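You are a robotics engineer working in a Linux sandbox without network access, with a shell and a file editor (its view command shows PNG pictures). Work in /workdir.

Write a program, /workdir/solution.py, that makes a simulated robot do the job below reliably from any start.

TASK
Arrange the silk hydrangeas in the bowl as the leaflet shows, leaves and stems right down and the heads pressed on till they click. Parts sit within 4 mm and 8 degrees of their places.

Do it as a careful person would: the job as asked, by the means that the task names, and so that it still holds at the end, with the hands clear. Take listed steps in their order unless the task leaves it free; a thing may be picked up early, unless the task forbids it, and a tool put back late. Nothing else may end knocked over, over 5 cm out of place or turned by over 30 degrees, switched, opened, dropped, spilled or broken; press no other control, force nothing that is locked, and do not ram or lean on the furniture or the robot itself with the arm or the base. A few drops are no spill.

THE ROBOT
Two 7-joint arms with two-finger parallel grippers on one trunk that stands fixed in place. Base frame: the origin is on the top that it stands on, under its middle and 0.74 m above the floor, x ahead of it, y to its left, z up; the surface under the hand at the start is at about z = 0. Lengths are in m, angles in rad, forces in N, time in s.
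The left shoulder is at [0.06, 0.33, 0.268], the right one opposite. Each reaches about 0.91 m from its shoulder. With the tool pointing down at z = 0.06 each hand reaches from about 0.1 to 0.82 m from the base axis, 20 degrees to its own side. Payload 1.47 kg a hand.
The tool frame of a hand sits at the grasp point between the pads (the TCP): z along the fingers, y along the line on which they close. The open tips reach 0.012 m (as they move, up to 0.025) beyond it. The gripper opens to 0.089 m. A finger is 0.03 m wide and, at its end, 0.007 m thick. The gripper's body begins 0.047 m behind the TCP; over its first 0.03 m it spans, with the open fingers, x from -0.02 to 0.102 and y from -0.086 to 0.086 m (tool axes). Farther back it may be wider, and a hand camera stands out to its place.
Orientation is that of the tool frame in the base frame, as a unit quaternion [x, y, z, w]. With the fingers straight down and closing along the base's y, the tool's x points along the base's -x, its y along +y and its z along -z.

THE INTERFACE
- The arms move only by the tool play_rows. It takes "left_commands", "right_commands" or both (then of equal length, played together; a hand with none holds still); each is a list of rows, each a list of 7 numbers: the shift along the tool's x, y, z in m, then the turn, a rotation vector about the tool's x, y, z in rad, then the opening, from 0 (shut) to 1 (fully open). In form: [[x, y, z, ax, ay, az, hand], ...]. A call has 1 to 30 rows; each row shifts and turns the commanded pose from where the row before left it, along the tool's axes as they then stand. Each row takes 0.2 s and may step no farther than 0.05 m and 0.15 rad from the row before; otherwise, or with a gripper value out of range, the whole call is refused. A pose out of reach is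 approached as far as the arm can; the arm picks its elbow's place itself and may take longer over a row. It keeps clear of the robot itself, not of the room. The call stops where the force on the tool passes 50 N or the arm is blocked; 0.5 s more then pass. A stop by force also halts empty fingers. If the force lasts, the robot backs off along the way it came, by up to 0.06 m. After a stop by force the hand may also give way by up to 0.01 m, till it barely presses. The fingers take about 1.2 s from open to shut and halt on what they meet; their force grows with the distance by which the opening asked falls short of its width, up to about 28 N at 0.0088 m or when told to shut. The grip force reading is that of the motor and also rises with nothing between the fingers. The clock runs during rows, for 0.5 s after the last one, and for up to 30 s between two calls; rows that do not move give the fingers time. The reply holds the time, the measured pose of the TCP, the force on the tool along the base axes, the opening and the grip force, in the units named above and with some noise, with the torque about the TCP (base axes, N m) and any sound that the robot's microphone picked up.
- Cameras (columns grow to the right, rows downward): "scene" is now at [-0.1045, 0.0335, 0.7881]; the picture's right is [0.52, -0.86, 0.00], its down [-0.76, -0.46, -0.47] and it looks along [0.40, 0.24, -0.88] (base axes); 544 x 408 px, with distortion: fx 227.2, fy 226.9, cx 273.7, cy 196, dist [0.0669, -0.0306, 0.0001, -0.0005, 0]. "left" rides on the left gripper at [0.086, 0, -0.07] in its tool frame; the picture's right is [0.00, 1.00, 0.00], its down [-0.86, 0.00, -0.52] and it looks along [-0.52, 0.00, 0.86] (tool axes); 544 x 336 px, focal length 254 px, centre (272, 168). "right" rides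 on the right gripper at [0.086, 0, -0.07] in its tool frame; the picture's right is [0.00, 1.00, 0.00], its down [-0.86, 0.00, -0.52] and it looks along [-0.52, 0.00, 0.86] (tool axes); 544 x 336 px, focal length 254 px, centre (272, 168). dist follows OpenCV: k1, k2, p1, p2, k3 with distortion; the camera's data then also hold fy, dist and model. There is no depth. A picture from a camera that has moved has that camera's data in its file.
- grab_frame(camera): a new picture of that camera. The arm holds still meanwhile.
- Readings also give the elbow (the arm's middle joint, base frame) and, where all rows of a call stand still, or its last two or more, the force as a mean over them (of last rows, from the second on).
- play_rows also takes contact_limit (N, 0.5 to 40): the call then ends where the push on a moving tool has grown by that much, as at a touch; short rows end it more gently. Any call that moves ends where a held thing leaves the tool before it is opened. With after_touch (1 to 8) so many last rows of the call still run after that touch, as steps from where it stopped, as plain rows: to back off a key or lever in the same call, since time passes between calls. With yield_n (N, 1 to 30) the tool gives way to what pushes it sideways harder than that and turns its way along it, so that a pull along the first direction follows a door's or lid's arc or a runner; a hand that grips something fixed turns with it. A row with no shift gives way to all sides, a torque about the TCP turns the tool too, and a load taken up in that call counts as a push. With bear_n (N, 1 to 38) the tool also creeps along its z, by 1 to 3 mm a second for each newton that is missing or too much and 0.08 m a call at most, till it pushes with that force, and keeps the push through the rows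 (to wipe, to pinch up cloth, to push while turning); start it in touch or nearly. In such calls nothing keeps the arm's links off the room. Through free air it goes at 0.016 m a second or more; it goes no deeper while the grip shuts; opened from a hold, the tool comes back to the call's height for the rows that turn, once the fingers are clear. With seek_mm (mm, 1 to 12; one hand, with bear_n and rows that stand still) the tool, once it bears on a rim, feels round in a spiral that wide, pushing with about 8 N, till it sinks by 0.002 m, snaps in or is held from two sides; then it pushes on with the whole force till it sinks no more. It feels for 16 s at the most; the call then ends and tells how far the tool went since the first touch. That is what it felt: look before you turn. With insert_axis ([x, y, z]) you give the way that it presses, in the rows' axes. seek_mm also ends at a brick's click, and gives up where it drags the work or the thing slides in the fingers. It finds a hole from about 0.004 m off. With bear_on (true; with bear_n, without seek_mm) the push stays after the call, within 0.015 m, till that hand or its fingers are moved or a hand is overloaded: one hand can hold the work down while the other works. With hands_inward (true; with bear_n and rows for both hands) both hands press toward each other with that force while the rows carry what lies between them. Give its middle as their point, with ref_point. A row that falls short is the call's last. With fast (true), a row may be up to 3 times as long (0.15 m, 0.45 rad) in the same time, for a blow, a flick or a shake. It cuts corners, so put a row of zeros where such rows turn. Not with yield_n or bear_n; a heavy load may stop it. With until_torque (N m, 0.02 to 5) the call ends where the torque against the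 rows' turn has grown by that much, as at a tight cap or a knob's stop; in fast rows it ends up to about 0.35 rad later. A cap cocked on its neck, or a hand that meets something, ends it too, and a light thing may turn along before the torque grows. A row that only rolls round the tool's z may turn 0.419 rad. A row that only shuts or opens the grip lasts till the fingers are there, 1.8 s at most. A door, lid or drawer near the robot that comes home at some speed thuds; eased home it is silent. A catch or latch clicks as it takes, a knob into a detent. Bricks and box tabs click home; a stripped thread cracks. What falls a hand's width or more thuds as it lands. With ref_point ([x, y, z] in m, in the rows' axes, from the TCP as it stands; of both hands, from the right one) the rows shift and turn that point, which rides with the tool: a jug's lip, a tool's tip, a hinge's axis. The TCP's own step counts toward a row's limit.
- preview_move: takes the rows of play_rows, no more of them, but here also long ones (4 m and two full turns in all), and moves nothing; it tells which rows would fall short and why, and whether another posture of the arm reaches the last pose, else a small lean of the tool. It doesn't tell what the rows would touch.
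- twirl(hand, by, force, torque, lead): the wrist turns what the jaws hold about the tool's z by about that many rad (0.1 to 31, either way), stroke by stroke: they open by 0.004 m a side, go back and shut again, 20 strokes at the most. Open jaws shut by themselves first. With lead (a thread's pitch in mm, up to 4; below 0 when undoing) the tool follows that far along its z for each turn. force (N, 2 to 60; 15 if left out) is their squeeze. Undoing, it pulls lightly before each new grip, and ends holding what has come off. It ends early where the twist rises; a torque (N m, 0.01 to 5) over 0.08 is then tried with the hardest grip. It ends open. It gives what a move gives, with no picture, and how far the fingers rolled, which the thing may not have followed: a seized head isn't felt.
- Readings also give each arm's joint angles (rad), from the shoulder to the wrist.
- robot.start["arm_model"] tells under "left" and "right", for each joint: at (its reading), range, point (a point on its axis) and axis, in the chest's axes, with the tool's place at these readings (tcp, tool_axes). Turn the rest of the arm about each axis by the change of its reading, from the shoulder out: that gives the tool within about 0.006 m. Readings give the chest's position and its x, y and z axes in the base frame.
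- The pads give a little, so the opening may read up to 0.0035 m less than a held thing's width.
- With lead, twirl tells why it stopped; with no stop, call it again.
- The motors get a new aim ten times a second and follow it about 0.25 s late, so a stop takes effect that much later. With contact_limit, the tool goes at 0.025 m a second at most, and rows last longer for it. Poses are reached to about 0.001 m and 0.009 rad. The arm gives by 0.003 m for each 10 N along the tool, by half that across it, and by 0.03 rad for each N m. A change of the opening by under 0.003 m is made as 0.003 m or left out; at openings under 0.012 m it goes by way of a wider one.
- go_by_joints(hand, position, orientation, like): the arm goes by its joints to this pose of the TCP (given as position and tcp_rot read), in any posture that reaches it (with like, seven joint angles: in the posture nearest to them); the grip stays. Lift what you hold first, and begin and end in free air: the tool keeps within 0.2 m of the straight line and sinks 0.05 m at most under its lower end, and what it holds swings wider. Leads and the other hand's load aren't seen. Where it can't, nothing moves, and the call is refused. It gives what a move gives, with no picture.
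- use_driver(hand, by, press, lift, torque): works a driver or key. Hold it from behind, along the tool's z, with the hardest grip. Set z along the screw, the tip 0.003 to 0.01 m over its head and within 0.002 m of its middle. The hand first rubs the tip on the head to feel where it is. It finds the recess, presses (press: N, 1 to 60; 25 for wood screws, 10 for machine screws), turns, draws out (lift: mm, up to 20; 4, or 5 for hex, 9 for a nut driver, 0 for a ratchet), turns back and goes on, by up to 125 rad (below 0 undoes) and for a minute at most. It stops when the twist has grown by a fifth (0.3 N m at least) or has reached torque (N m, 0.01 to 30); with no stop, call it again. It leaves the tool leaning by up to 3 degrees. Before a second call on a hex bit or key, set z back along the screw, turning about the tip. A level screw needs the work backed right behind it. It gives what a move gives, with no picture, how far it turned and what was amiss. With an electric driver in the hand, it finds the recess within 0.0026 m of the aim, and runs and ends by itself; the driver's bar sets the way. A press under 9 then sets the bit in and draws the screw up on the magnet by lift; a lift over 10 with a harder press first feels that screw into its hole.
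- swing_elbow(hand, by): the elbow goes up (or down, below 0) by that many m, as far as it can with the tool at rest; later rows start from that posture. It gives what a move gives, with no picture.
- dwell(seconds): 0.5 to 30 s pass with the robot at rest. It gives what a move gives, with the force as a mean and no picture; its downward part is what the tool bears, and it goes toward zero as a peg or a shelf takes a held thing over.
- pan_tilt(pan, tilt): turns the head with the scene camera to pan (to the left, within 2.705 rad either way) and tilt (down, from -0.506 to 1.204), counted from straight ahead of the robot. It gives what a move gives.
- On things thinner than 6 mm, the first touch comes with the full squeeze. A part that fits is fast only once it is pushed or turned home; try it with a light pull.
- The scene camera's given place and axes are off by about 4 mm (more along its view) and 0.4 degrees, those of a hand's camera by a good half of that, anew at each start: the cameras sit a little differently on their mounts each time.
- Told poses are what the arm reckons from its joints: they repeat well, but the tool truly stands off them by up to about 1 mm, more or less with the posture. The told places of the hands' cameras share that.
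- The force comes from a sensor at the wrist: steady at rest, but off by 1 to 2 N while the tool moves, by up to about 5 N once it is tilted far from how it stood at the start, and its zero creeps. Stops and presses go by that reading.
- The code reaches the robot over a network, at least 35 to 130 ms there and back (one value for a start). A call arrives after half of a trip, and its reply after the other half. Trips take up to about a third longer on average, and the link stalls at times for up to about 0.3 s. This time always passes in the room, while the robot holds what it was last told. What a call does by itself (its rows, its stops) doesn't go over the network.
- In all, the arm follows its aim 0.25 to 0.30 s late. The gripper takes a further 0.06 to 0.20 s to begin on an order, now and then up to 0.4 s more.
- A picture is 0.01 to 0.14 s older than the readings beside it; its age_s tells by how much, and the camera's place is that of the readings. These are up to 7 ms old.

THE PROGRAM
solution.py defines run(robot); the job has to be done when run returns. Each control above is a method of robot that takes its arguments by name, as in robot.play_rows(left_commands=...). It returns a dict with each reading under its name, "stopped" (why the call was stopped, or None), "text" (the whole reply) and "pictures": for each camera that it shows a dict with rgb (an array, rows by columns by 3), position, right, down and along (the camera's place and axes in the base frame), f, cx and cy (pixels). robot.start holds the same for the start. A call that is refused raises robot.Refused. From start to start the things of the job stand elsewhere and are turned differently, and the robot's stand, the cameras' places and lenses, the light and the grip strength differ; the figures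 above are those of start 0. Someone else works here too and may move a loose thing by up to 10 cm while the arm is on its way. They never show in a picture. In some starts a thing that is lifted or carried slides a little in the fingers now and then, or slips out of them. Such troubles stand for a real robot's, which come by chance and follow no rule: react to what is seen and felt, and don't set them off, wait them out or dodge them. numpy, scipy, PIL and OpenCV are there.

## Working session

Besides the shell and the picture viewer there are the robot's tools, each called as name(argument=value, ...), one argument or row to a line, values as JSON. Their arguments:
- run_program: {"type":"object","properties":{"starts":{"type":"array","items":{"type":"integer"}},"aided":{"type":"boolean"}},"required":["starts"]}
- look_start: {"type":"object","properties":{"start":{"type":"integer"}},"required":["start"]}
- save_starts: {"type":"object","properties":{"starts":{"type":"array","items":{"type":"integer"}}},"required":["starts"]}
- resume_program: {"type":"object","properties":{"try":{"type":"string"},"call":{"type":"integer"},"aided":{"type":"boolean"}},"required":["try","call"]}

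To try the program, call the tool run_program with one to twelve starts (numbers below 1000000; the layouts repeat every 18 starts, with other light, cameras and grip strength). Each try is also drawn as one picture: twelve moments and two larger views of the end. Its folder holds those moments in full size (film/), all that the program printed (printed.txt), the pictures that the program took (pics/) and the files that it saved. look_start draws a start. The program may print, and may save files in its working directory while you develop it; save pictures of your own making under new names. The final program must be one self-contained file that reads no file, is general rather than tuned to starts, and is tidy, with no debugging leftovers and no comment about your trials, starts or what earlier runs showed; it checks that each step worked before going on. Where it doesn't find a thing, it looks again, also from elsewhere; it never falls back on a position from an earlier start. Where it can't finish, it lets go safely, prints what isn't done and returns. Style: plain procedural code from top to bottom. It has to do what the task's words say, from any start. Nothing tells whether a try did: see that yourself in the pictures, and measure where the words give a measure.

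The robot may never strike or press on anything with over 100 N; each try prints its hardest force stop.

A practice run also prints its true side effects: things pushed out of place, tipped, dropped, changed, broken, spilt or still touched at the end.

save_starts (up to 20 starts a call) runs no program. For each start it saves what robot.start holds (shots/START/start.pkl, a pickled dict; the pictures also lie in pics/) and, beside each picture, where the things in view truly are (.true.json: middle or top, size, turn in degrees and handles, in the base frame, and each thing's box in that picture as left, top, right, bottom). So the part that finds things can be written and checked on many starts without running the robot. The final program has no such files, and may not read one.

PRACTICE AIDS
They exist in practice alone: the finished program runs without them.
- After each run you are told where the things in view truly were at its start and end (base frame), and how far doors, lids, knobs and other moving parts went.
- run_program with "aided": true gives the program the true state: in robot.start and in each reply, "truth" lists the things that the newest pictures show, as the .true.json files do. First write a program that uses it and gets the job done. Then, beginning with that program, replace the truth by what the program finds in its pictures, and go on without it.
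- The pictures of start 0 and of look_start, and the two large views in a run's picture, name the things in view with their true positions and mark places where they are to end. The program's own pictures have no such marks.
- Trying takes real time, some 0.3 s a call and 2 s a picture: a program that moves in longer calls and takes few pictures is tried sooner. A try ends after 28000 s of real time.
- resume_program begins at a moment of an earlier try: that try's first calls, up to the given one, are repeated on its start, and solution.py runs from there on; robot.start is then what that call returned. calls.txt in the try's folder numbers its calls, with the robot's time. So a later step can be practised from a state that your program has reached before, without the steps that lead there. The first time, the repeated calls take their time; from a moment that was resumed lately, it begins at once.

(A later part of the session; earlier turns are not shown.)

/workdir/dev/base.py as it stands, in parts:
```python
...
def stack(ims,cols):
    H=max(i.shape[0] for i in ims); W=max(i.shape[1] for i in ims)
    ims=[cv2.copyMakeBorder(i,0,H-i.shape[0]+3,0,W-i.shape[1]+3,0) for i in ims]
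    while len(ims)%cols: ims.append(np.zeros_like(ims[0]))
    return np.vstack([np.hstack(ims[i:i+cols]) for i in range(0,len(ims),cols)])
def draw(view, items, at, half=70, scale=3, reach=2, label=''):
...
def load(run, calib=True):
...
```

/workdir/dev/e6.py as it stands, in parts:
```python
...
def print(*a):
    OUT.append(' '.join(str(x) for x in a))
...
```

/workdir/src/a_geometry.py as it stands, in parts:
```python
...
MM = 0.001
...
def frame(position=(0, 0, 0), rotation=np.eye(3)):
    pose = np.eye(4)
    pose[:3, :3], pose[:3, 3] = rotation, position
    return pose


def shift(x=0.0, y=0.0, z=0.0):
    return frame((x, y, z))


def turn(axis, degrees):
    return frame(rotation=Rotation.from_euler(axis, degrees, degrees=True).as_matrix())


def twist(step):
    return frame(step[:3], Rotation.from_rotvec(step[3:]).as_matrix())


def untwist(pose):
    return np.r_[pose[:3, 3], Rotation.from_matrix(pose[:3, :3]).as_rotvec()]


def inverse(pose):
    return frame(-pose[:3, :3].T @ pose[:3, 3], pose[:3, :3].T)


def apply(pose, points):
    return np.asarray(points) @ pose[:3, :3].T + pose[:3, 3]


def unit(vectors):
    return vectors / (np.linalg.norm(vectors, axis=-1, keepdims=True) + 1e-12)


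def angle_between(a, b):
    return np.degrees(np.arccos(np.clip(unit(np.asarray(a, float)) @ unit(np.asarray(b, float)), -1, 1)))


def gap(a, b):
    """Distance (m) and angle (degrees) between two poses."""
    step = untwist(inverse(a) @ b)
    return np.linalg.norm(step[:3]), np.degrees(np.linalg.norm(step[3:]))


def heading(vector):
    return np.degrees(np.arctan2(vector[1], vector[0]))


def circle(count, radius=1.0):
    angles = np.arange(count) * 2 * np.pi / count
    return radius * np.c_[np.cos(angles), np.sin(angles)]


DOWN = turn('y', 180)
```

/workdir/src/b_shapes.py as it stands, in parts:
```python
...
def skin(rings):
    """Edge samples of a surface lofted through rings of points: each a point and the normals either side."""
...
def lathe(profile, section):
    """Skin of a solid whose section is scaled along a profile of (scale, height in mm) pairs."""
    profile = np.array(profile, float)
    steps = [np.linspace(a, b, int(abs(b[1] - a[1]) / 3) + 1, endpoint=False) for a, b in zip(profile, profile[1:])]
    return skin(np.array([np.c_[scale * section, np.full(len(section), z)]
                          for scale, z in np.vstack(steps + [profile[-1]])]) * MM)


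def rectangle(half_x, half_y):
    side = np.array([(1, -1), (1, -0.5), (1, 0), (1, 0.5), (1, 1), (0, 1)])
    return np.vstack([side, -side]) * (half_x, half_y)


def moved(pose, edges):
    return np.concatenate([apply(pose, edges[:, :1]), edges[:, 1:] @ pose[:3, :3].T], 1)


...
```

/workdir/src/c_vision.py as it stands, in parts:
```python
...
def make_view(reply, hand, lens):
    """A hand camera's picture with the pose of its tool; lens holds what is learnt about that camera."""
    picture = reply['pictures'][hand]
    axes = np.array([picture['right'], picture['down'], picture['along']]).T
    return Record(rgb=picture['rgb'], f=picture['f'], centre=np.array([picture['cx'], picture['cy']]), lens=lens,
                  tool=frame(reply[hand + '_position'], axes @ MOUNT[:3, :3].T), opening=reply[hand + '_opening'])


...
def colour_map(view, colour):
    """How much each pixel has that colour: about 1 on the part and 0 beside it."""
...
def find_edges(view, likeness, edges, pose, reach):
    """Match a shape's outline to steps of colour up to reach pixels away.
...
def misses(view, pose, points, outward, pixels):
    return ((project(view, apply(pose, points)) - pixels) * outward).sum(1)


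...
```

```bash
cd /workdir; cat > dev/fitleaf.py <<'EOF'
exec(open('dev/base.py').read())
np.set_printoptions(precision=2)
D=pickle.load(open('dev/loose.pkl','rb'))
def shape_of(p):
    # x0,len,halfw,e1,e2,z0,z1,z2,vee,pegh,hx,hy,stalkz,stalkhw,stalkhh,z3, stalk slope
    al=np.linspace(0,0.999,27)[:,None]; ac=np.array([-1.0,0,1,0])
    hw=p[2]*np.sin(np.pi*al**p[3])**p[4]
    h=p[5]+p[6]*al+p[7]*al**2+p[15]*al**3+p[8]*abs(ac)*hw
    rings=np.stack(np.broadcast_arrays(p[0]+p[1]*al,ac*hw,h),-1)*MM
    rings[:,1,2]-=0.2*MM; rings[:,3,2]+=0.2*MM
    peg=lathe([(0,0),(1,0),(1,45),(0,45)],rectangle(p[10],p[11])); peg[:,0,2]*=p[9]/45
    stalk=moved(shift(z=p[12]*MM)@turn('y',90-p[16]),lathe([(1,3),(1,14)],rectangle(p[14],p[13])))
    return Record(colour='green',edges=np.vstack([skin(rings),peg,stalk]))
p=np.array([15,77,27,.72,.85,43.5,16,-26,.05,45,2,5.5,43.5,1.5,1.5,0,0.])
p0=p.copy()
poses=[d[1] for d in D]
import types
for it,reach in enumerate((4,3,3,2,2,2)):
    sh=shape_of(p)
    M=[]
    for (V,_,_),pose in zip(D,poses):
        mm=[]
        for v in V:
            pts,out,pix,found=find_edges(v,colour_map(v,'green'),sh.edges,pose,reach)
            idx=cKDTree(sh.edges[:,0]).query(pts[found])[1]
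            mm.append((idx,out[found],pix[found]))
        M.append(mm)
    def res(x):
        s=shape_of(x[:len(p)]); r=[]
        for k,((V,_,_),pose) in enumerate(zip(D,poses)):
            q=pose@twist(x[len(p)+6*k:][:6]*[MM,MM,MM,.01,.01,.01])
            for v,(idx,out,pix) in zip(V,M[k]): r.append(misses(v,q,s.edges[idx,0],out,pix))
        return np.r_[np.concatenate(r),(x[:len(p)]-p0)*0.02]
    s=least_squares(res,np.r_[p,np.zeros(6*len(D))],loss='cauchy',f_scale=0.3*reach,max_nfev=8)
    p=s.x[:len(p)]; poses=[pose@twist(s.x[len(p)+6*k:][:6]*[MM,MM,MM,.01,.01,.01]) for k,pose in enumerate(poses)]
    print(p,np.median(abs(s.fun)),len(s.fun))
sh=shape_of(p)
for (V,_,t),pose in zip(D,poses):
    print(apply(inverse(pose),t['centre'])*1000, angle_between(pose[:3,2],(0,0,1)), t['tilt'], apply(pose,sh.edges[:,0])[:,2].min()*1000, fit(sh,pose,V,(5,5,5,5,5,5),(2,))[1])
ims=[]
for k in (0,4,6,9):
    ims+=[draw(v,[(sh,poses[k])],apply(poses[k],(0.04,0,0.03)),78,3) for v in D[k][0]]
cv2.imwrite('dev/v.png',stack(ims,4))
EOF
time python3 dev/fitleaf.py
```

```text
[ 13.13  78.05  27.23   0.76   0.92  42.84  14.8  -26.92   0.06  43.46   1.55   5.12  42.34   1.88   1.08  -0.68  -0.  ] 0.38904336459852884 4362
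[ 13.56  77.79  27.23   0.78   0.93  40.44   8.64 -22.93   0.12  41.56   1.58   5.11  40.42   1.85   1.12   0.28  -0.69] 0.31174501179936176 4396
[ 13.66  77.64  27.25   0.78   0.93  40.49   6.96 -20.41   0.12  41.51   1.57   5.13  40.36   1.86   1.11  -0.95  -0.68] 0.3096192872024447 4478
[ 13.63  77.69  27.25   0.78   0.93  40.52   7.89 -21.73   0.12  41.54   1.6    5.13  40.35   1.82   1.15  -0.6   -0.59] 0.2907843949417973 4420
[ 13.64  77.76  27.26   0.78   0.93  40.51   7.51 -21.09   0.12  41.53   1.6    5.13  40.36   1.82   1.14  -0.88  -0.62] 0.28761936071819433 4426
[ 13.64  77.7   27.26   0.78   0.93  40.51   8.09 -22.07   0.12  41.54   1.61   5.13  40.35   1.81   1.15  -0.44  -0.59] 0.28947886654195154 4421
[44.52  0.44 21.16] 15.95126722297209 16 14.435900394419608 0.9350961538461539
[45.43 -0.79 21.78] 7.391167492270458 8 0.03691834004274685 0.8413461538461539
[44.73  0.09 21.57] 24.48020786921206 25 1.9353141712129314 0.8719806763285024
[45.04 -0.33 20.98] 16.03438785700866 16 14.814271965782291 0.90625
[45.13 -0.07 21.87] 178.59765351449752 179 0.09256379131782067 0.7403846153846154
[43.96  0.22 22.43] 7.547060120371094 8 -0.6927330345582077 0.7692307692307693
[44.9   0.82 22.  ] 62.395509986518256 62 -0.6306980346611445 0.765661252900232
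[44.56 -0.4  22.1 ] 16.07343197745226 16 13.654726157931453 0.9278846153846154
[44.74  0.66 22.33] 7.764084492100849 8 -0.3018082431257174 0.7716346153846154
[44.13 -1.34 22.12] 56.964922118587324 57 -0.9359862617791294 0.7117117117117117
[44.1  -0.45 22.21] 15.76269688637535 16 13.158173449465933 0.90625
[45.03 -0.07 22.61] 38.09951387318845 38 -0.5193282651888967 0.802784222737819
real	0m6.105s
user	0m9.245s
sys	0m0.160s
```

View /workdir/dev/v.png

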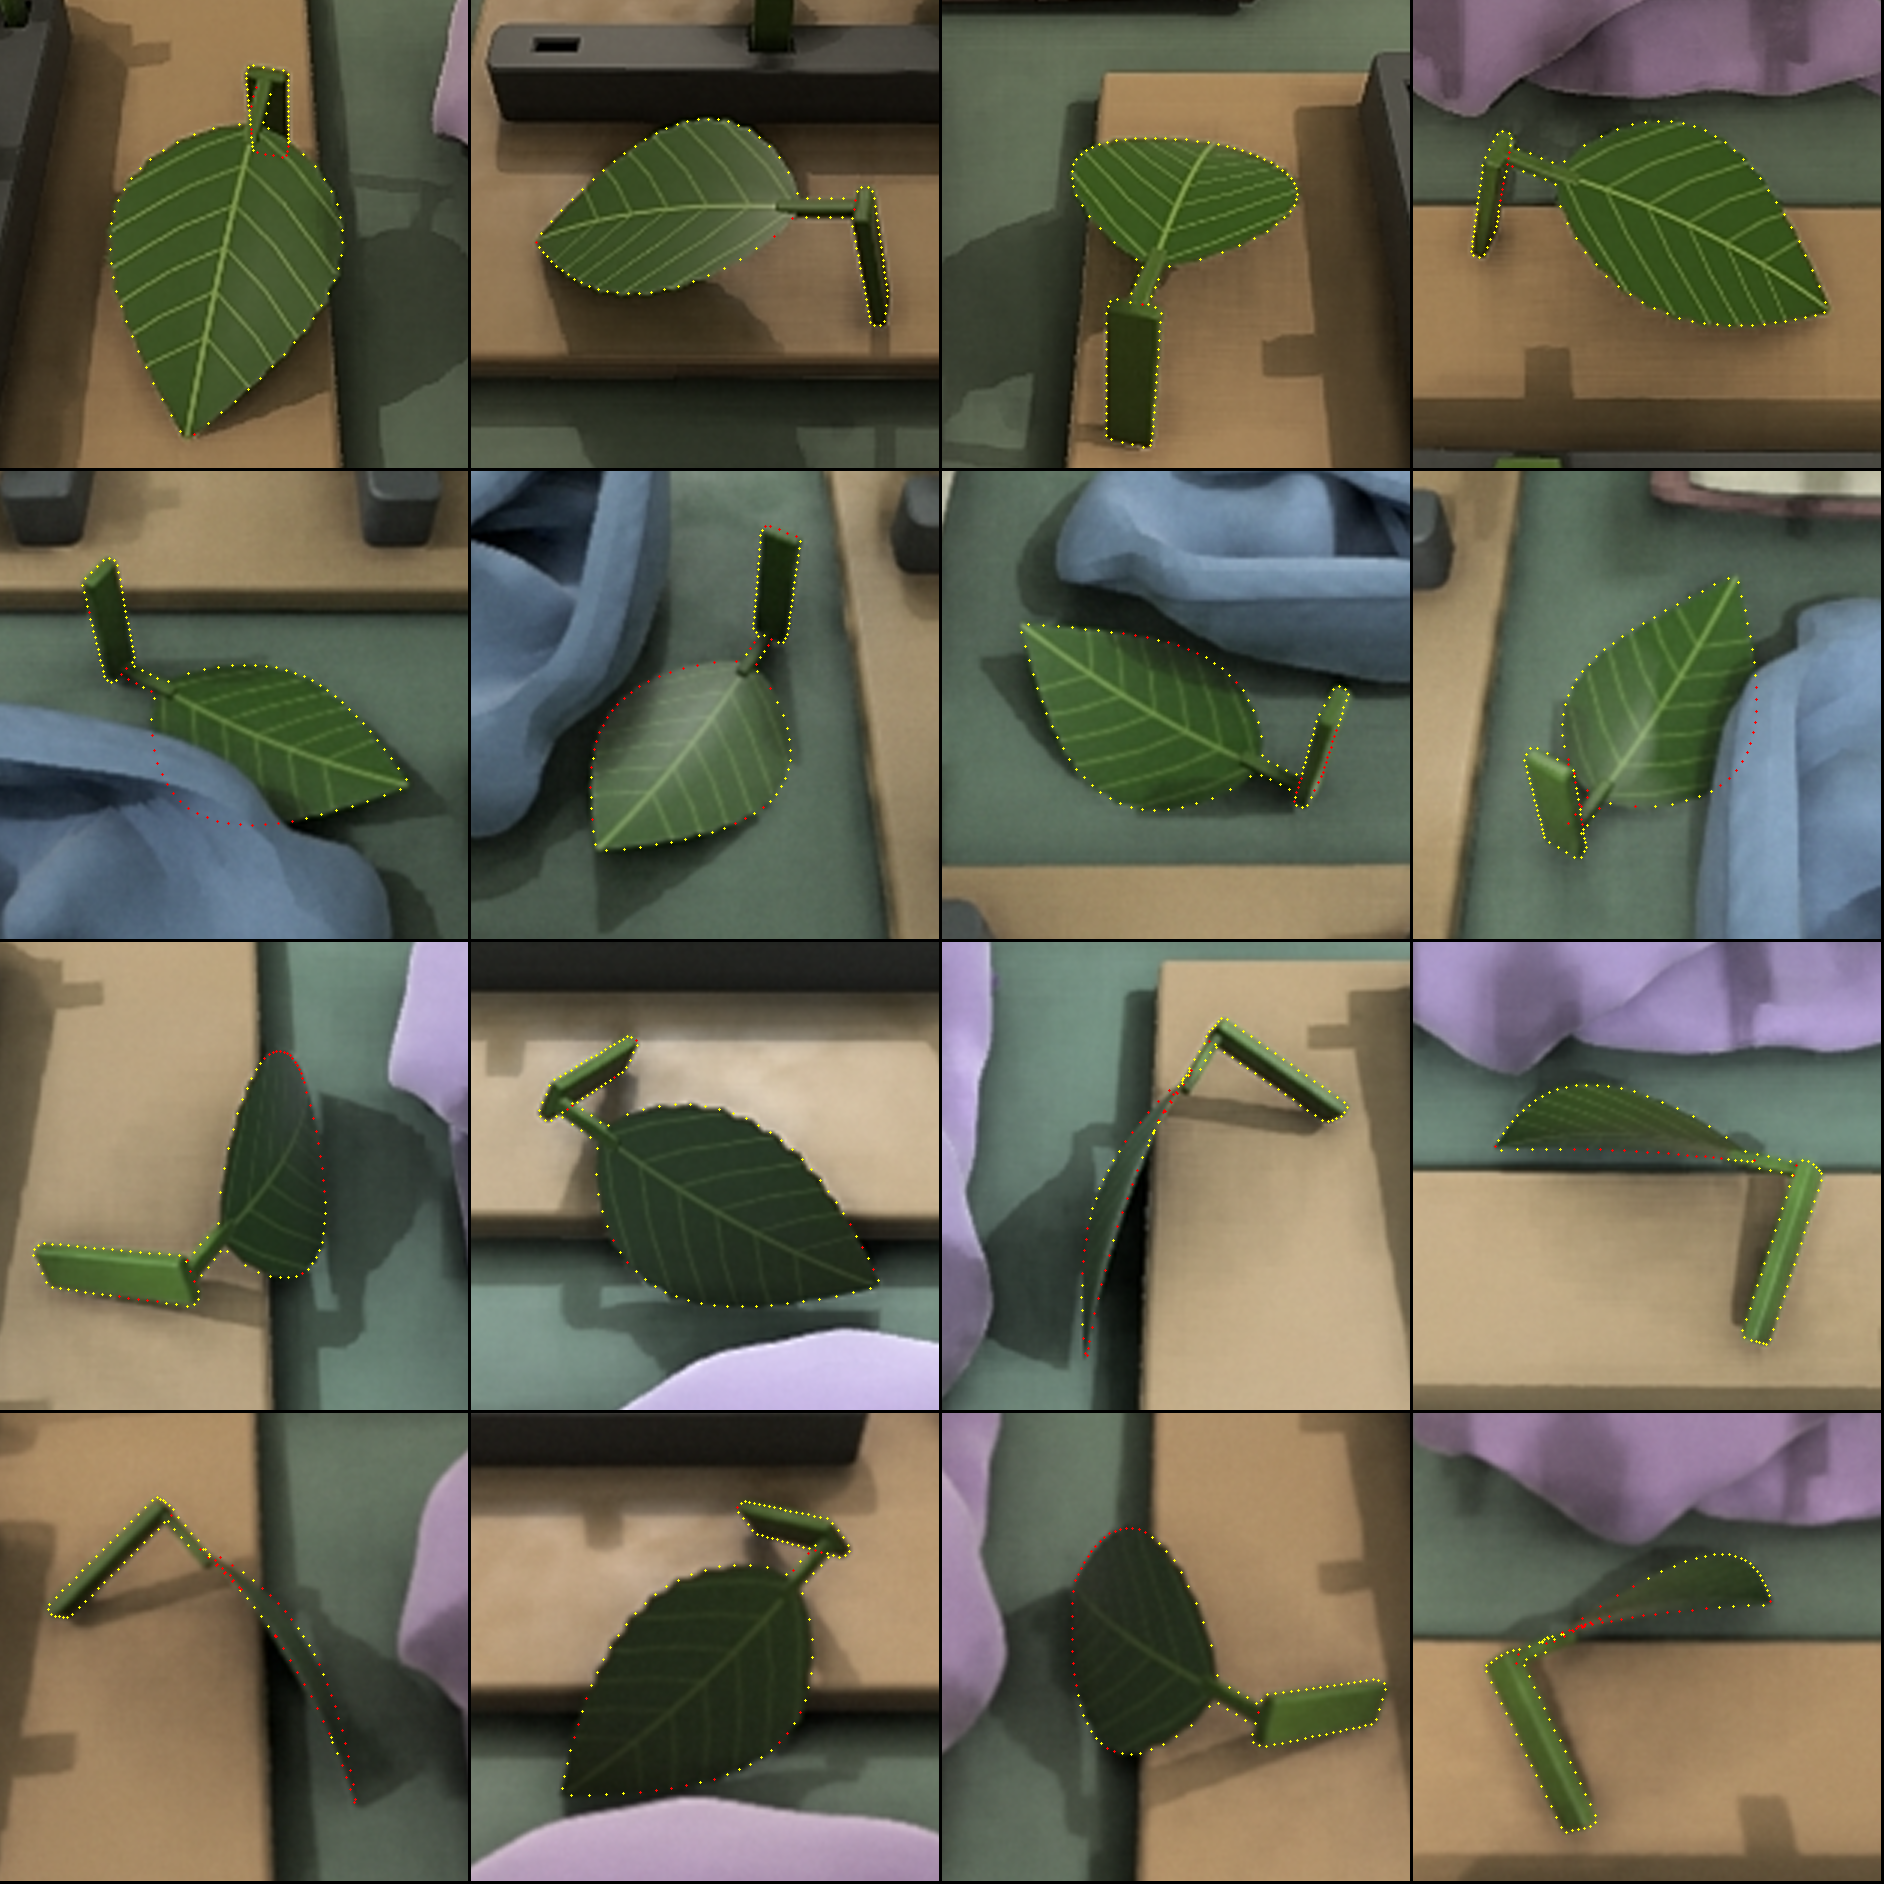

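```bash
cd /workdir
cat > dev/t9.py <<'EOF'
exec(open('dev/base.py').read())
ims=[]
for run in ['008_start1','008_start2','008_start3']:
    L,lens,bowl,q=load(run)
    for l in L:
        if l['tag'] in('head held','head over') and l['cam']=='right' or l['tag']=='stem held':
            r=l['read']; c=np.array(r['left_position'])+(0,0,-0.03)
            ims.append(draw(l['view'],[],c,50 if l['cam']=='right' else 100,4 if l['cam']=='right' else 2,label=l['tag']+' '+l['cam']))
cv2.imwrite('dev/v.png',stack(ims,4))
EOF
python3 dev/t9.py
```

```text
(no output)
```

View /workdir/dev/v.png

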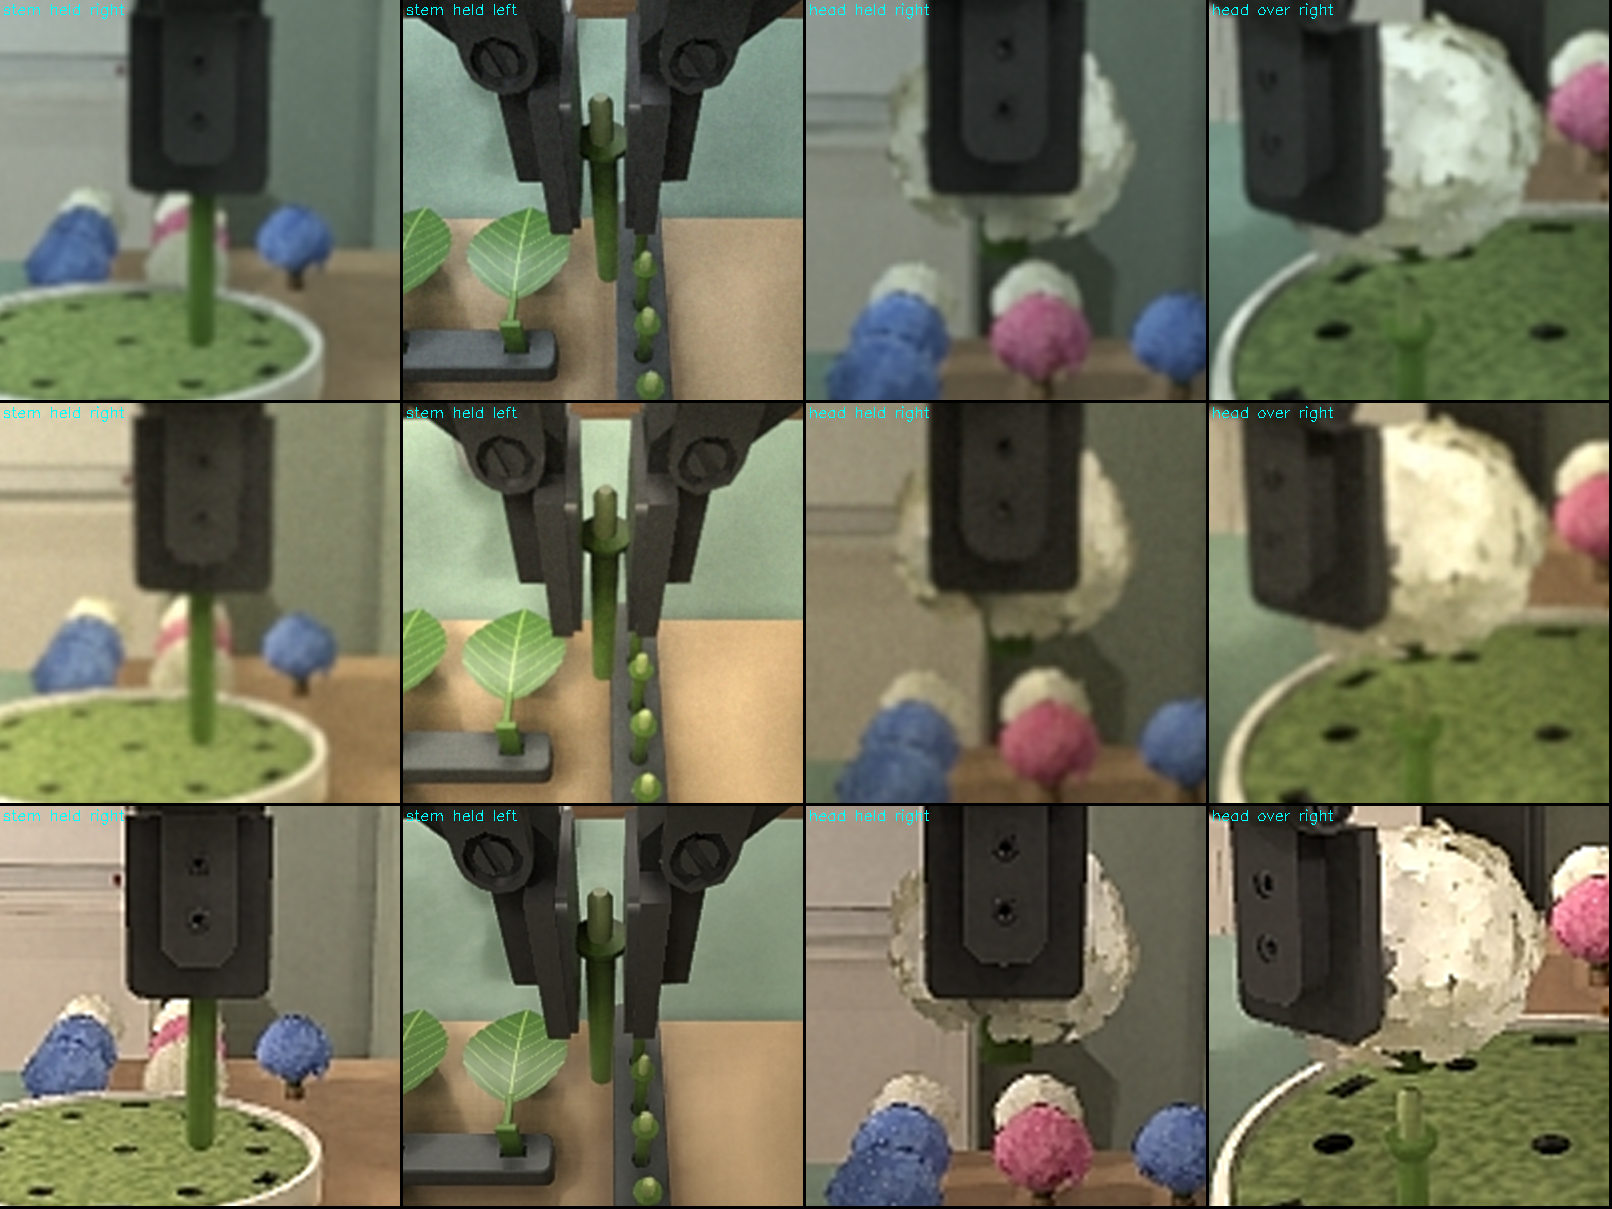

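```bash
cd /workdir; python3 - <<'EOF'
import re,glob
for f in sorted(glob.glob('runs/007_*/out.txt')):
    s=open(f).read(); blocks=re.split(r'\n(?=leaf|stem|head)',s)
    o=[]
    for b in blocks:
        k=b[:4]
        if k not in('stem','head'): continue
        m=re.search(r'free .* tilt (\d+) c \[(.*?)\]',b)
        o.append(k[0]+(m.group(1) if m else '?')+('*' if 'snap' in b else '')+('S' if 'SLIP' in b else ''))
    print(f[5:16],' '.join(o))
EOF
grep -h -B6 -A4 SLIP runs/007_*/out.txt | grep -E "^(leaf|stem|head)|SLIP" | cut -c1-150
```

```text
007_start18 s11 s11 s10 s10 s0 s0 s0 h0*S h0S h0 h0 h0S h0S h0*
007_start22 s0 s0 s0 s0 s0 s0 s0 h0* h0* h0* h0* h0* h0* h1*
007_start23 s0 s0 s0 s0 s0 s0 s0 h0* h1* h0* h0* h0* h0* h2*
007_start24 s0 s0 s0 s0 s0 s0 s0 h2*S h0* h0* h1* h0* h0* h0*
007_start25 s0 s0 s0 s0 s0 s0 s0 h2* h0* h0* h1* h0* h2* h0*
007_start26 s0 s0 s0 s0 s0 s0 s0 h0*S h0* h0* h0* h0* h0* h2*
007_start27 s0 s0 s0 s0 s0 s0 s0 h1* h1* h0* h0* h0* h0* h2*
007_start28 s0 s0 s0 s0 s?S s0 s0 h0*S h0S h0*S h1* h0*S h0*S h2*
007_start29 s0 s0 s0 s0 s0 s0 s0 h0* h0* h0* h0* h0* h0* h2*
007_start30 s0 s0 s0 s0 s0 s0 s0 h0*S h0*S h0* h0* h0*S h0*S h2*
007_start31 s0 s0 s0 s0 s0 s0 s0 h0*S h0*S h0* h1* h0* h0*S h2*
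007_start33 s0 s0 s0 s0 s0 s0 s0 h0*S h0*S h0* h0* h0*S h0*S h0*
head [322. 503.  66.]
  SLIP [  30.3 -238.6   97.8] None
head [322. 663.  66.]
  SLIP [ -69.  -150.6   97.2] None
head [242. 663.  66.]
head [242. 503.  66.]
  SLIP [-78.2  27.   47.3] None
head [242. 583.  66.]
  SLIP [ -64.6 -162.8   47.9] None
head [322. 583.  66.]
leaf [419. -96.  74.]
  SLIP [ 1.9 -0.3  2.5] None
leaf [307.  32.  74.]
leaf [307. -32.  74.]
  SLIP [2.1 1.7 0.5] None
leaf [307. -96.  74.]
head [322. 503.  66.]
  SLIP [ -51.2 -158.3   96.8] None
head [322. 663.  66.]
head [322. 503.  66.]
  SLIP [ -51.  -158.3   96.6] None
head [322. 663.  66.]
leaf [419. -32.  74.]
  SLIP [20.4 -1.7 32.6] None
leaf [307.  32.  74.]
leaf [307. -96.  74.]
  SLIP [18.7 -1.6 30. ] None
stem [402.  98. 118.]
stem [282.  98.  82.]
  SLIP [ -0.3  -0.7 111.5] stopped in row 5 (left hand): the held thing left the tool; the commanded pose is now the measured one
stem [252.  98.  82.]
head [322. 503.  66.]
  SLIP [  27.8 -238.5   97.9] None
head [322. 663.  66.]
  SLIP [ -71.1 -265.    97.1] None
head [242. 663.  66.]
  SLIP [-0.  -0.5  3.8] None
head [402. 583.  66.]
head [242. 503.  66.]
  SLIP [-60.4  30.7  47.4] None
head [242. 583.  66.]
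  SLIP [ -5.9 -87.6  18.6] None
head [322. 583.  66.]
leaf [307. -32.  74.]
  SLIP [15.5 -1.4 29.8] None
leaf [307. -96.  74.]
leaf [419. -32.  74.]
  SLIP [1.1 0.6 3. ] None
leaf [419. -96.  74.]
  SLIP [14.9  1.4 26.3] None
leaf [307.  32.  74.]
leaf [307. -32.  74.]
  SLIP [2.  0.1 4.7] None
leaf [307. -96.  74.]
head [322. 503.  66.]
  SLIP [  26.5 -238.2   97.8] None
head [322. 663.  66.]
  SLIP [ -69.3 -263.8   97.1] None
head [242. 663.  66.]
head [242. 503.  66.]
  SLIP [-60.6  29.   18.6] None
head [242. 583.  66.]
  SLIP [  -3.6 -147.6   16.1] None
head [322. 583.  66.]
head [322. 503.  66.]
  SLIP [  29.7 -239.5   96.6] None
head [322. 663.  66.]
  SLIP [ -69.4 -265.7   97.2] None
head [242. 663.  66.]
head [242. 583.  66.]
  SLIP [-108.1  -87.6   15.7] None
head [322. 583.  66.]
head [322. 503.  66.]
  SLIP [  26.9 -238.4   97.7] None
head [322. 663.  66.]
  SLIP [ -71.5 -264.4   96.2] None
head [242. 663.  66.]
head [242. 503.  66.]
  SLIP [-60.   29.4  17.1] None
head [242. 583.  66.]
  SLIP [  -5.2 -148.8   18. ] None
head [322. 583.  66.]
```

```bash
cd /workdir; python3 - <<'EOF'
s=open('src/a_geometry.py').read()
s=s.replace("return frame(step[:3], Rotation.from_rotvec(step[3:]).as_matrix())","return frame(step[:3], cv2.Rodrigues(np.array(step[3:], float))[0])")
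s=s.replace('''def heading(vector):''','''def between(a, b, share):
    return a @ twist(share * untwist(inverse(a) @ b))


def lean(pose, way=(0, 0, 1)):
    """Degrees between the pose's z axis and that way."""
    return angle_between(pose[:3, 2], way)


def heading(vector):''')
open('src/a_geometry.py','w').write(s)
EOF
cat > src/b_shapes.py <<'EOF'


# ---------------------------------------------------------------- shapes
# A part's frame has its origin at the end that goes in first and z up along its stalk; a leaf's blade points along x.
# The bowl's origin is the middle of the foam's top. A shape's pieces are (colour, edge samples) pairs, its core is
# a set of points inside it and its halo one of points just outside it.

def skin(rings):
    """Edge samples of a surface lofted through rings of points: each a point and the normals either side."""
    ahead = np.roll(rings, -1, axis=1)
    normals = unit(np.cross(ahead[1:] - rings[:-1], rings[1:] - ahead[:-1]))
    lengthwise = np.stack([(rings[1:] + rings[:-1]) / 2, normals, np.roll(normals, 1, axis=1)], 2)
    crosswise = np.stack([(rings + ahead)[1:-1] / 2, normals[1:], normals[:-1]], 2)
    return np.concatenate([lengthwise.reshape(-1, 3, 3), crosswise.reshape(-1, 3, 3)])


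def lathe(profile, section):
    """Skin of a solid whose section is scaled along a profile of (scale, height in mm) pairs."""
    profile = np.array(profile, float)
    steps = [np.linspace(a, b, int(abs(b[1] - a[1]) / 3) + 1, endpoint=False) for a, b in zip(profile, profile[1:])]
    return skin(np.array([np.c_[scale * section, np.full(len(section), z)]
                          for scale, z in np.vstack(steps + [profile[-1]])]) * MM)


def rectangle(half_x, half_y):
    side = np.array([(1, -1), (1, -0.5), (1, 0), (1, 0.5), (1, 1), (0, 1)])
    return np.vstack([side, -side]) * (half_x, half_y)


def moved(pose, edges):
    return np.concatenate([apply(pose, edges[:, :1]), edges[:, 1:] @ pose[:3, :3].T], 1)


def ring(count, radius, z):
    return np.c_[circle(count, radius), np.full(count, z)] * MM


def blade_points(along, across):
    """Points of the blade; along runs 0..1 from base to tip, across -1..1 from edge to edge."""
    half_width = 27.3 * np.sin(np.pi * along ** 0.78) ** 0.93
    height = 40.5 + 8 * along - 22.4 * along ** 2 + 0.12 * abs(across) * half_width
    return np.stack(np.broadcast_arrays(13.6 + 77.7 * along, across * half_width, height), -1) * MM


def leaf_shape():
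    rings = blade_points(np.linspace(0, 0.999, 27)[:, None], np.array([-1.0, 0, 1, 0]))
    rings[:, :, 2] += np.array([0, -0.2, 0, 0.2]) * MM
    peg = lathe([(0, 0), (1, 0), (1, 41.5), (0, 41.5)], rectangle(1.6, 5.15))
    stalk = moved(shift(z=40.3 * MM) @ turn('y', 90), lathe([(1, 3), (1, 14)], rectangle(1.15, 1.8)))
    blade = blade_points(np.linspace(0.1, 0.9, 7)[:, None], np.array([-0.8, 0, 0.8])).reshape(-1, 3)
    core = np.array([(0, 0, z) for z in range(4, 44, 4)] + [(6, 0, 40), (12, 0, 40)]) * MM
    halo = np.array([(-8, 0, 36), (0, 0, 50), (6, 11, 41), (6, -11, 41), (46, 35, 43), (46, -35, 43), (100, 0, 22)]) * MM
    return Record(name='leaf', kind='leaf', pieces=[('green', np.vstack([skin(rings), peg, stalk]))],
                  core=np.vstack([blade, core]), halo=halo, middle=np.array([40, 0, 36]) * MM)


def stem_shape(name, length):
    profile = [(0, 0), (2.5, 0), (3.4, 2), (3.4, length - 15), (6, length - 15), (6, length - 12),
               (2.6, length - 12), (2.6, length - 1), (0, length)]
    core = np.vstack([ring(1, 0, z) for z in range(length - 3, 2, -4)] + [ring(4, 4.5, length - 13.5)])
    halo = np.vstack([ring(1, 0, length + 6), ring(1, 0, length + 12), ring(1, 0, -8), ring(4, 10, length - 30)])
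    return Record(name=name, kind='stem', pieces=[('green', lathe(profile, circle(10)))],
                  core=core, halo=halo, middle=np.array([0, 0, length - 25]) * MM, length=length * MM)


def head_shape(colour):
    latitudes = np.radians(np.arange(-50, 91, 10))
    ball = lathe([(0, 5)] + list(zip(26 * np.cos(latitudes), 25 + 26 * np.sin(latitudes))), circle(24))
    socket = lathe([(0, 0), (5.3, 0), (5.3, 1.5), (5.3, 3), (5.3, 4.5)], circle(12))
    core = np.vstack([ring(8, 22, 25), ring(6, 14, 41), ring(6, 14, 11), ring(1, 0, 25)])
    halo = np.vstack([ring(8, 33, 25), ring(6, 27, 46), ring(1, 0, 65)])
    return Record(name=colour + ' head', kind='head', pieces=[(colour, ball), ('green', socket)],
                  core=core, halo=halo, middle=np.array([0, 0, 25]) * MM)


def hole_edges(place, section):
    return moved(place, lathe([(0, -0.05), (1, 0), (0, 0.05)], section)) * np.array([1, -1, -1])[:, None]


def finger_edges(opening):
    """The straight edges of both pads, in the tool's axes."""
    tip = tip_reach(opening) / MM
    pad = lathe([(0, tip - 26), (1, tip - 26), (1, tip), (0, tip)], rectangle(15, 3.5))
    x, z = pad[:, 0, 0] / MM, pad[:, 0, 2] / MM - tip
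    pad = pad[(z > np.where(x < 14, -22, -12)) & (np.hypot(abs(x) - 15, z) > 3)]
    return np.vstack([moved(shift(y=side * (opening / 2 + 3.5 * MM)), pad) for side in (-1, 1)])


def tip_reach(opening):
    """How far the fingertips reach beyond the TCP."""
    return np.interp(opening / MM, (0, 11, 27, 53, 89), (24, 24.8, 24.9, 22, 12)) * MM


def hand_boxes(opening):
    """Boxes (low and high corner, tool axes) that cover a hand; the first eight are its fingers."""
    inner, tip = opening / 2 / MM, tip_reach(opening) / MM
    finger = np.array([[(-15, inner, tip - 37), (15, inner + 7, tip)],
                       [(-13, inner, tip - 42), (13, inner + 13, tip - 9)],
                       [(-14, inner + 4, -47), (14, inner + 26, tip - 40)],
                       [(-8, inner + 13, -85), (8, min(inner + 51, 86), tip - 53)]])
    rest = [[(-28, -52, -150), (32, 52, -47)], [(-56, -17, -120), (40, 17, -80)], [(72, -15, -97), (110, 15, -63)],
            [(35, -6, -125), (80, 6, -85)], [(-45, -45, -270), (45, 45, -120)]]
    return np.concatenate([finger, np.sort(finger * (1, -1, 1), 1), rest]) * MM


def corners(box):
    return np.array(np.meshgrid(*box.T)).reshape(3, -1).T


LEAF = leaf_shape()
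LONG_STEM, SHORT_STEM = stem_shape('long stem', 105), stem_shape('short stem', 69)
WHITE_HEAD, BLUE_HEAD, PINK_HEAD = head_shape('white'), head_shape('blue'), head_shape('pink')

FOAM_RADIUS, BOWL_RADIUS, BOWL_HEIGHT = 82 * MM, 88 * MM, 60 * MM
SLOTS = [turn('z', angle) @ shift(x=71.7 * MM) for angle in range(30, 360, 60)]
HOLES = [np.eye(4)] + [turn('z', angle) @ shift(x=60 * MM) for angle in range(0, 360, 60)]
HOLE_EDGES = np.vstack([hole_edges(place, rectangle(3.8, 7.3)) for place in SLOTS]
                       + [hole_edges(place, circle(10, 5)) for place in HOLES])
EOF
cat > src/e_arms.py <<'EOF'


# ---------------------------------------------------------------- arms

OTHER = {'left': 'right', 'right': 'left'}
SIDE = {'left': 1, 'right': -1}
FULL_OPENING = 88.8 * MM
SAFE_HEIGHT = 0.17

rig = Record()  # the robot, its last reply, and for each hand its commanded pose, opening, lens and load


class Trouble(Exception):
    """A step did not work out."""


def connect(robot):
    rig.robot, rig.reply, rig.model = robot, robot.start, robot.start['arm_model']
    rig.aim = {hand: tool(hand) for hand in OTHER}
    rig.opening = {hand: FULL_OPENING for hand in OTHER}
    rig.lens = {hand: Record(mount=MOUNT, offset=np.eye(4), cast=np.zeros(2)) for hand in OTHER}
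    rig.load = {hand: None for hand in OTHER}


def tool(hand):
    return frame(rig.reply[hand + '_position'], Rotation.from_quat(rig.reply[hand + '_tcp_rot']).as_matrix())


def arm_pose(hand, angles):
    """The tool's pose at these joint angles, and its Jacobian."""
    model, pose, axes, points = rig.model[hand], frame(rig.reply['chest position']), [], []
    for axis, point, angle in zip(np.array(model['axis']), np.array(model['point']), angles - model['at']):
        axes.append(pose[:3, :3] @ axis)
        points.append(apply(pose, point))
        rotation = cv2.Rodrigues(axis * angle)[0]
        pose = pose @ frame(point - rotation @ point, rotation)
    pose = pose @ frame(model['tcp'], np.transpose(model['tool_axes']))
    return pose, np.c_[np.cross(axes, pose[:3, 3] - points), axes].T


def solve_arm(hand, target):
    """Easy joint angles that put the tool at target, or None."""
    low, high = np.transpose(rig.model[hand]['range']) + [[0.12], [-0.12]]
    angles = np.array(rig.reply[hand + '_joint angles'])
    for _ in range(30):
        pose, jacobian = arm_pose(hand, angles)
        error = np.r_[target[:3, 3] - pose[:3, 3], untwist(target @ inverse(pose))[3:]]
        step = -angles * (0, 0, 0.3, 0, 0.1, 0, 0)
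        step += jacobian.T @ np.linalg.solve(jacobian @ jacobian.T + 1e-4 * np.eye(6), error - jacobian @ step)
        angles = angles + step / max(1, 2 * abs(step).max())
        angles = np.r_[np.clip(angles[:6], low[:6], high[:6]), (angles[6] + np.pi) % (2 * np.pi) - np.pi]
    fits = np.linalg.norm(error[:3]) < 3 * MM and np.linalg.norm(error[3:]) < 0.02
    return angles if fits and low[6] < angles[6] < high[6] and angles[3] > 0.5 else None


def near(a, b, distance, angle):
    return all(np.less(gap(a, b), (distance, angle)))


def play(hand, poses, step=0.048, **limits):
    """Move the tool through these poses along straight lines. Returns whether it got to the last one."""
    path = [rig.aim[hand]]
    for pose in poses:
        start, count = path[-1], int(max(np.divide(gap(path[-1], pose), (step, 8.4)))) + 1
        path += [between(start, pose, (index + 1) / count) for index in range(count)]
    rows = [untwist(inverse(a) @ b).tolist() + [rig.opening[hand] / FULL_OPENING] for a, b in zip(path, path[1:])]
    for first in range(0, len(rows), 30):
        rig.reply = rig.robot.play_rows(**{hand + '_commands': rows[first:first + 30]}, **limits)
        aim = path[min(first + 30, len(rows))]
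        if rig.reply['stopped'] or not near(aim, tool(hand), 3 * MM, 2):
            rig.aim[hand] = tool(hand)
            return False
        rig.aim[hand] = between(aim, tool(hand), 0.4)
    return True


def set_opening(hand, opening):
    """Open or shut the fingers where the hand is, and wait for them."""
    rig.opening[hand] = opening
    rig.reply = rig.robot.play_rows(**{hand + '_commands': [[0, 0, 0, 0, 0, 0, opening / FULL_OPENING]]})


def raised(hand, pose):
    """The pose, lifted as far as it takes for the hand and its load to clear everything on the table."""
    points = np.vstack([corners(box) for box in hand_boxes(rig.opening[hand])])
    if rig.load[hand]:
        points = np.vstack([points, apply(inverse(rig.load[hand].hold), rig.load[hand].shape.core)])
    return shift(z=max(0, SAFE_HEIGHT - apply(pose, points)[:, 2].min())) @ pose


def make_way(hand, target, room):
    """Move this hand out sideways if the other one needs the room to work at target."""
    lack = room - SIDE[hand] * (tool(hand)[1, 3] - target[1, 3])
    if lack > 0.02:
        above = raised(hand, rig.aim[hand])
        play(hand, [above, shift(y=SIDE[hand] * lack) @ above])


def travel(hand, target, room=0.22):
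    """Go to target over the top of everything, turning the wrist the way that its range allows."""
    make_way(OTHER[hand], target, room)
    above = raised(hand, target)
    for attempt in range(4):
        if near(tool(hand), target, 3 * MM, 2):
            return
        angles, goal = np.array(rig.reply[hand + '_joint angles']), solve_arm(hand, above)
        if goal is None:
            break
        start = raised(hand, rig.aim[hand])
        path = [] if near(start, rig.aim[hand], 5 * MM, 1) else [start]
        if attempt == 2:
            play(hand, path + [start])
            arrived = go_by_joints(hand, shift(z=max(0, 0.3 - above[2, 3])) @ above, goal)
        else:
            shares = np.linspace(0, 1, int(abs(goal - angles).max() / 0.55) + 2)[1:-1]
            path += [raised(hand, frame(between(start, above, share)[:3, 3], arm_pose(hand, angles + share * (goal - angles))[0][:3, :3]))
                     for share in shares]
            arrived = play(hand, path + [above])
        if arrived and (near(tool(hand), target, 3 * MM, 2) or play(hand, [target])):
            return
        if rig.reply['stopped']:
            raise Trouble(f'the {hand} hand was stopped on its way')
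    raise Trouble(f'the {hand} hand cannot get there')


def go_by_joints(hand, target, angles):
    try:
        rig.reply = rig.robot.go_by_joints(hand=hand, position=target[:3, 3].tolist(), like=angles.tolist(),
                                           orientation=Rotation.from_matrix(target[:3, :3]).as_quat().tolist())
    except rig.robot.Refused:
        return False
    rig.aim[hand] = tool(hand)
    return not rig.reply['stopped']


def viewpoint(point, distance, bearing, pitch):
    """The tool's pose from which its camera looks at point along that bearing, pitched down by so many degrees."""
    return frame(point) @ turn('z', bearing) @ turn('y', pitch + 90) @ turn('z', 90) @ shift(z=-distance) @ inverse(MOUNT)


def look(hand):
    reply = rig.robot.grab_frame(camera=hand)
    return make_view(reply, hand, rig.lens[hand])
EOF
python3 - <<'EOF'
import glob,pickle
for f in sorted(glob.glob('/workdir/src/[abce]_*.py')): exec(open(f).read())
np.set_printoptions(precision=2,suppress=True)
d=pickle.load(open('/workdir/shots/0/start.pkl','rb'))
connect(Record(start=d))
print(viewpoint((0.3,0.3,0.07),0.2,0,58.88)); print(viewpoint((0.3,0.3,0.07),0.2,90,10))
import time; t=time.time()
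for y in range(0,360,30): print(y,solve_arm('left',shift(0.3,0.29,0.12)@turn('z',y)@DOWN))
print(time.time()-t)
print(solve_arm('right',viewpoint((0.34,0.0,0.28),0.2,90,10)),solve_arm('left',viewpoint((0.34,0.0,0.28),0.2,-90,10)))
EOF
```

```text
[[-1.   -0.    0.    0.28]
 [ 0.    1.   -0.    0.3 ]
 [ 0.    0.   -1.    0.17]
 [ 0.    0.    0.    1.  ]]
[[-0.   -1.    0.    0.3 ]
 [-0.66  0.    0.75  0.21]
 [-0.75 -0.   -0.66  0.12]
 [ 0.    0.    0.    1.  ]]
0 None
30 [ 0.15 -0.68  0.01  2.95  0.01  0.87 -2.46]
60 [ 0.15 -0.68  0.02  2.95  0.01  0.87 -1.94]
90 [ 0.15 -0.68  0.02  2.95  0.02  0.87 -1.42]
120 [ 0.14 -0.68  0.03  2.95  0.02  0.87 -0.9 ]
150 [ 0.13 -0.68  0.04  2.95  0.03  0.87 -0.38]
180 [ 0.16 -0.68  0.    2.95  0.    0.87  0.16]
210 [ 0.16 -0.68  0.    2.95  0.    0.87  0.69]
240 [ 0.16 -0.68  0.    2.95  0.    0.87  1.21]
270 [ 0.16 -0.68  0.01  2.95  0.01  0.87  1.73]
300 [ 0.16 -0.68  0.01  2.95  0.01  0.87  2.25]
330 [ 0.16 -0.68  0.01  2.95  0.01  0.87  2.78]
0.0724802017211914
[ 0.73 -0.71 -0.33  2.57  0.68  0.96  1.68] [ 0.48 -0.67 -0.14  2.55  0.82  1.07  1.57]
```

```bash
cd /workdir; python3 - <<'EOF'
import glob,pickle
for f in sorted(glob.glob('/workdir/src/[abce]_*.py')): exec(open(f).read())
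np.set_printoptions(precision=2,suppress=True)
d=pickle.load(open('/workdir/shots/0/start.pkl','rb'))
connect(Record(start=d))
L=pickle.load(open('runs/007_start22/log.pkl','rb'))
for l in L:
    if 'over' in l['tag'] or l['tag']=='head pre':
        r=l['read']; T=frame(r['left_position'],Rotation.from_quat(r['left_tcp_rot']).as_matrix())
        print(l['tag'],T[:3,3],np.array(r['left_joint angles']),solve_arm('left',T))
EOF
```

```text
leaf over [0.24 0.32 0.14] [ 0.35 -1.2  -0.35  3.08 -0.34  1.26 -0.2 ] None
leaf over [0.24 0.25 0.14] [ 0.43 -1.04 -0.01  3.06 -0.01  1.12  0.95] None
leaf over [0.3  0.36 0.14] [ 0.56 -0.94 -0.71  2.9  -0.62  1.12 -1.19] [-0.13 -0.75  0.02  2.94  0.02  0.95 -1.7 ]
leaf over [0.36 0.32 0.14] [ 0.76 -0.62 -0.75  2.74 -0.51  0.95 -2.19] [ 0.01 -0.47  0.01  2.77  0.01  0.85 -2.6 ]
leaf over [0.3  0.22 0.14] [ 0.39 -0.63  0.06  2.87  0.04  0.9   1.97] [ 0.43 -0.63  0.01  2.87  0.01  0.9   2.  ]
stem over [0.3  0.29 0.18] [ 0.48 -0.84 -0.28  2.83 -0.23  1.15  0.39] [ 0.18 -0.81  0.    2.84 -0.    1.12  0.19]
stem over [0.24 0.29 0.14] [ 0.46 -1.15 -0.25  3.06 -0.24  1.23  0.45] None
stem over [0.27 0.34 0.14] [ 0.53 -1.1  -0.6   2.97 -0.56  1.24 -0.62] [-0.08 -0.95  0.03  3.    0.03  1.09 -1.12]
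stem over [0.27 0.24 0.14] [ 0.35 -0.84  0.09  2.96  0.08  1.02  1.41] [ 0.42 -0.83  0.01  2.96  0.01  1.02  1.46]
stem over [0.33 0.34 0.14] [ 0.13 -0.63 -0.17  2.84 -0.13  0.93  1.12] [-0.04 -0.62  0.    2.84 -0.    0.93  1.01]
stem over [0.33 0.24 0.14] [ 0.72 -0.59 -0.39  2.79 -0.28  0.92 -0.49] [ 0.3  -0.55  0.04  2.79  0.02  0.9  -0.73]
stem over [0.36 0.29 0.14] [ 0.41 -0.49 -0.28  2.75 -0.17  0.88  0.28] [ 0.14 -0.48  0.    2.75  0.    0.87  0.14]
head pre [0.32 0.5  0.12] [-0.02 -0.41 -0.59  2.73 -0.32  0.78  0.44] [-0.58 -0.35 -0.    2.74 -0.    0.75  0.2 ]
head over [0.24 0.29 0.16] [ 0.35 -1.15 -0.11  3.02 -0.11  1.27  0.33] [ 0.13 -1.15  0.11  3.02  0.1   1.27  0.14]
head pre [0.32 0.66 0.12] [ 0.14  0.03 -1.04  2.37  0.04  0.76 -0.15] [-0.9   0.02 -0.    2.37 -0.    0.76 -0.12]
head over [0.33 0.34 0.16] [ 0.48 -0.74 -0.5   2.79 -0.38  1.06 -0.24] [-0.07 -0.65  0.04  2.8   0.03  1.   -0.59]
head pre [0.24 0.66 0.12] [ 0.12 -0.33 -1.19  2.51 -0.43  0.8   0.04] [-1.06 -0.12 -0.01  2.53 -0.    0.74 -0.28]
head over [0.33 0.24 0.16] [ 0.33 -0.58  0.01  2.76  0.    0.96  0.87] [ 0.33 -0.58  0.01  2.76  0.    0.97  0.86]
head pre [0.4  0.58 0.12] [ 0.01  0.02 -0.64  2.37  0.02  0.75  0.13] [-0.63  0.02 -0.    2.37  0.    0.75  0.15]
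head over [0.36 0.29 0.16] [ 0.11 -0.51  0.03  2.72  0.02  0.94  1.7 ] [ 0.13 -0.51  0.01  2.71  0.    0.94  1.71]
head pre [0.24 0.5  0.12] [-0.08 -0.81 -0.76  2.9  -0.63  1.    0.51] [-0.75 -0.63 -0.01  2.94 -0.01  0.84  0.03]
head over [0.27 0.34 0.16] [ 0.21 -1.01 -0.24  2.96 -0.23  1.19  0.68] [-0.04 -0.99  0.    2.96 -0.    1.16  0.49]
head pre [0.24 0.58 0.12] [ 0.01 -0.61 -0.98  2.71 -0.65  0.91  0.33] [-0.94 -0.36 -0.01  2.75 -0.01  0.75 -0.16]
head over [0.27 0.24 0.16] [ 0.64 -0.88 -0.21  2.91 -0.18  1.11  0.06] [ 0.34 -0.86  0.09  2.91  0.08  1.1  -0.17]
head pre [0.32 0.58 0.12] [ 0.14 -0.27 -0.91  2.57 -0.31  0.76  0.26] [-0.76 -0.17 -0.    2.58 -0.01  0.73  0.02]
head over [0.3  0.29 0.2 ] [ 0.45 -0.86 -0.24  2.79 -0.19  1.2   0.36] [ 0.06 -0.84  0.1   2.8   0.09  1.18  0.09]
```

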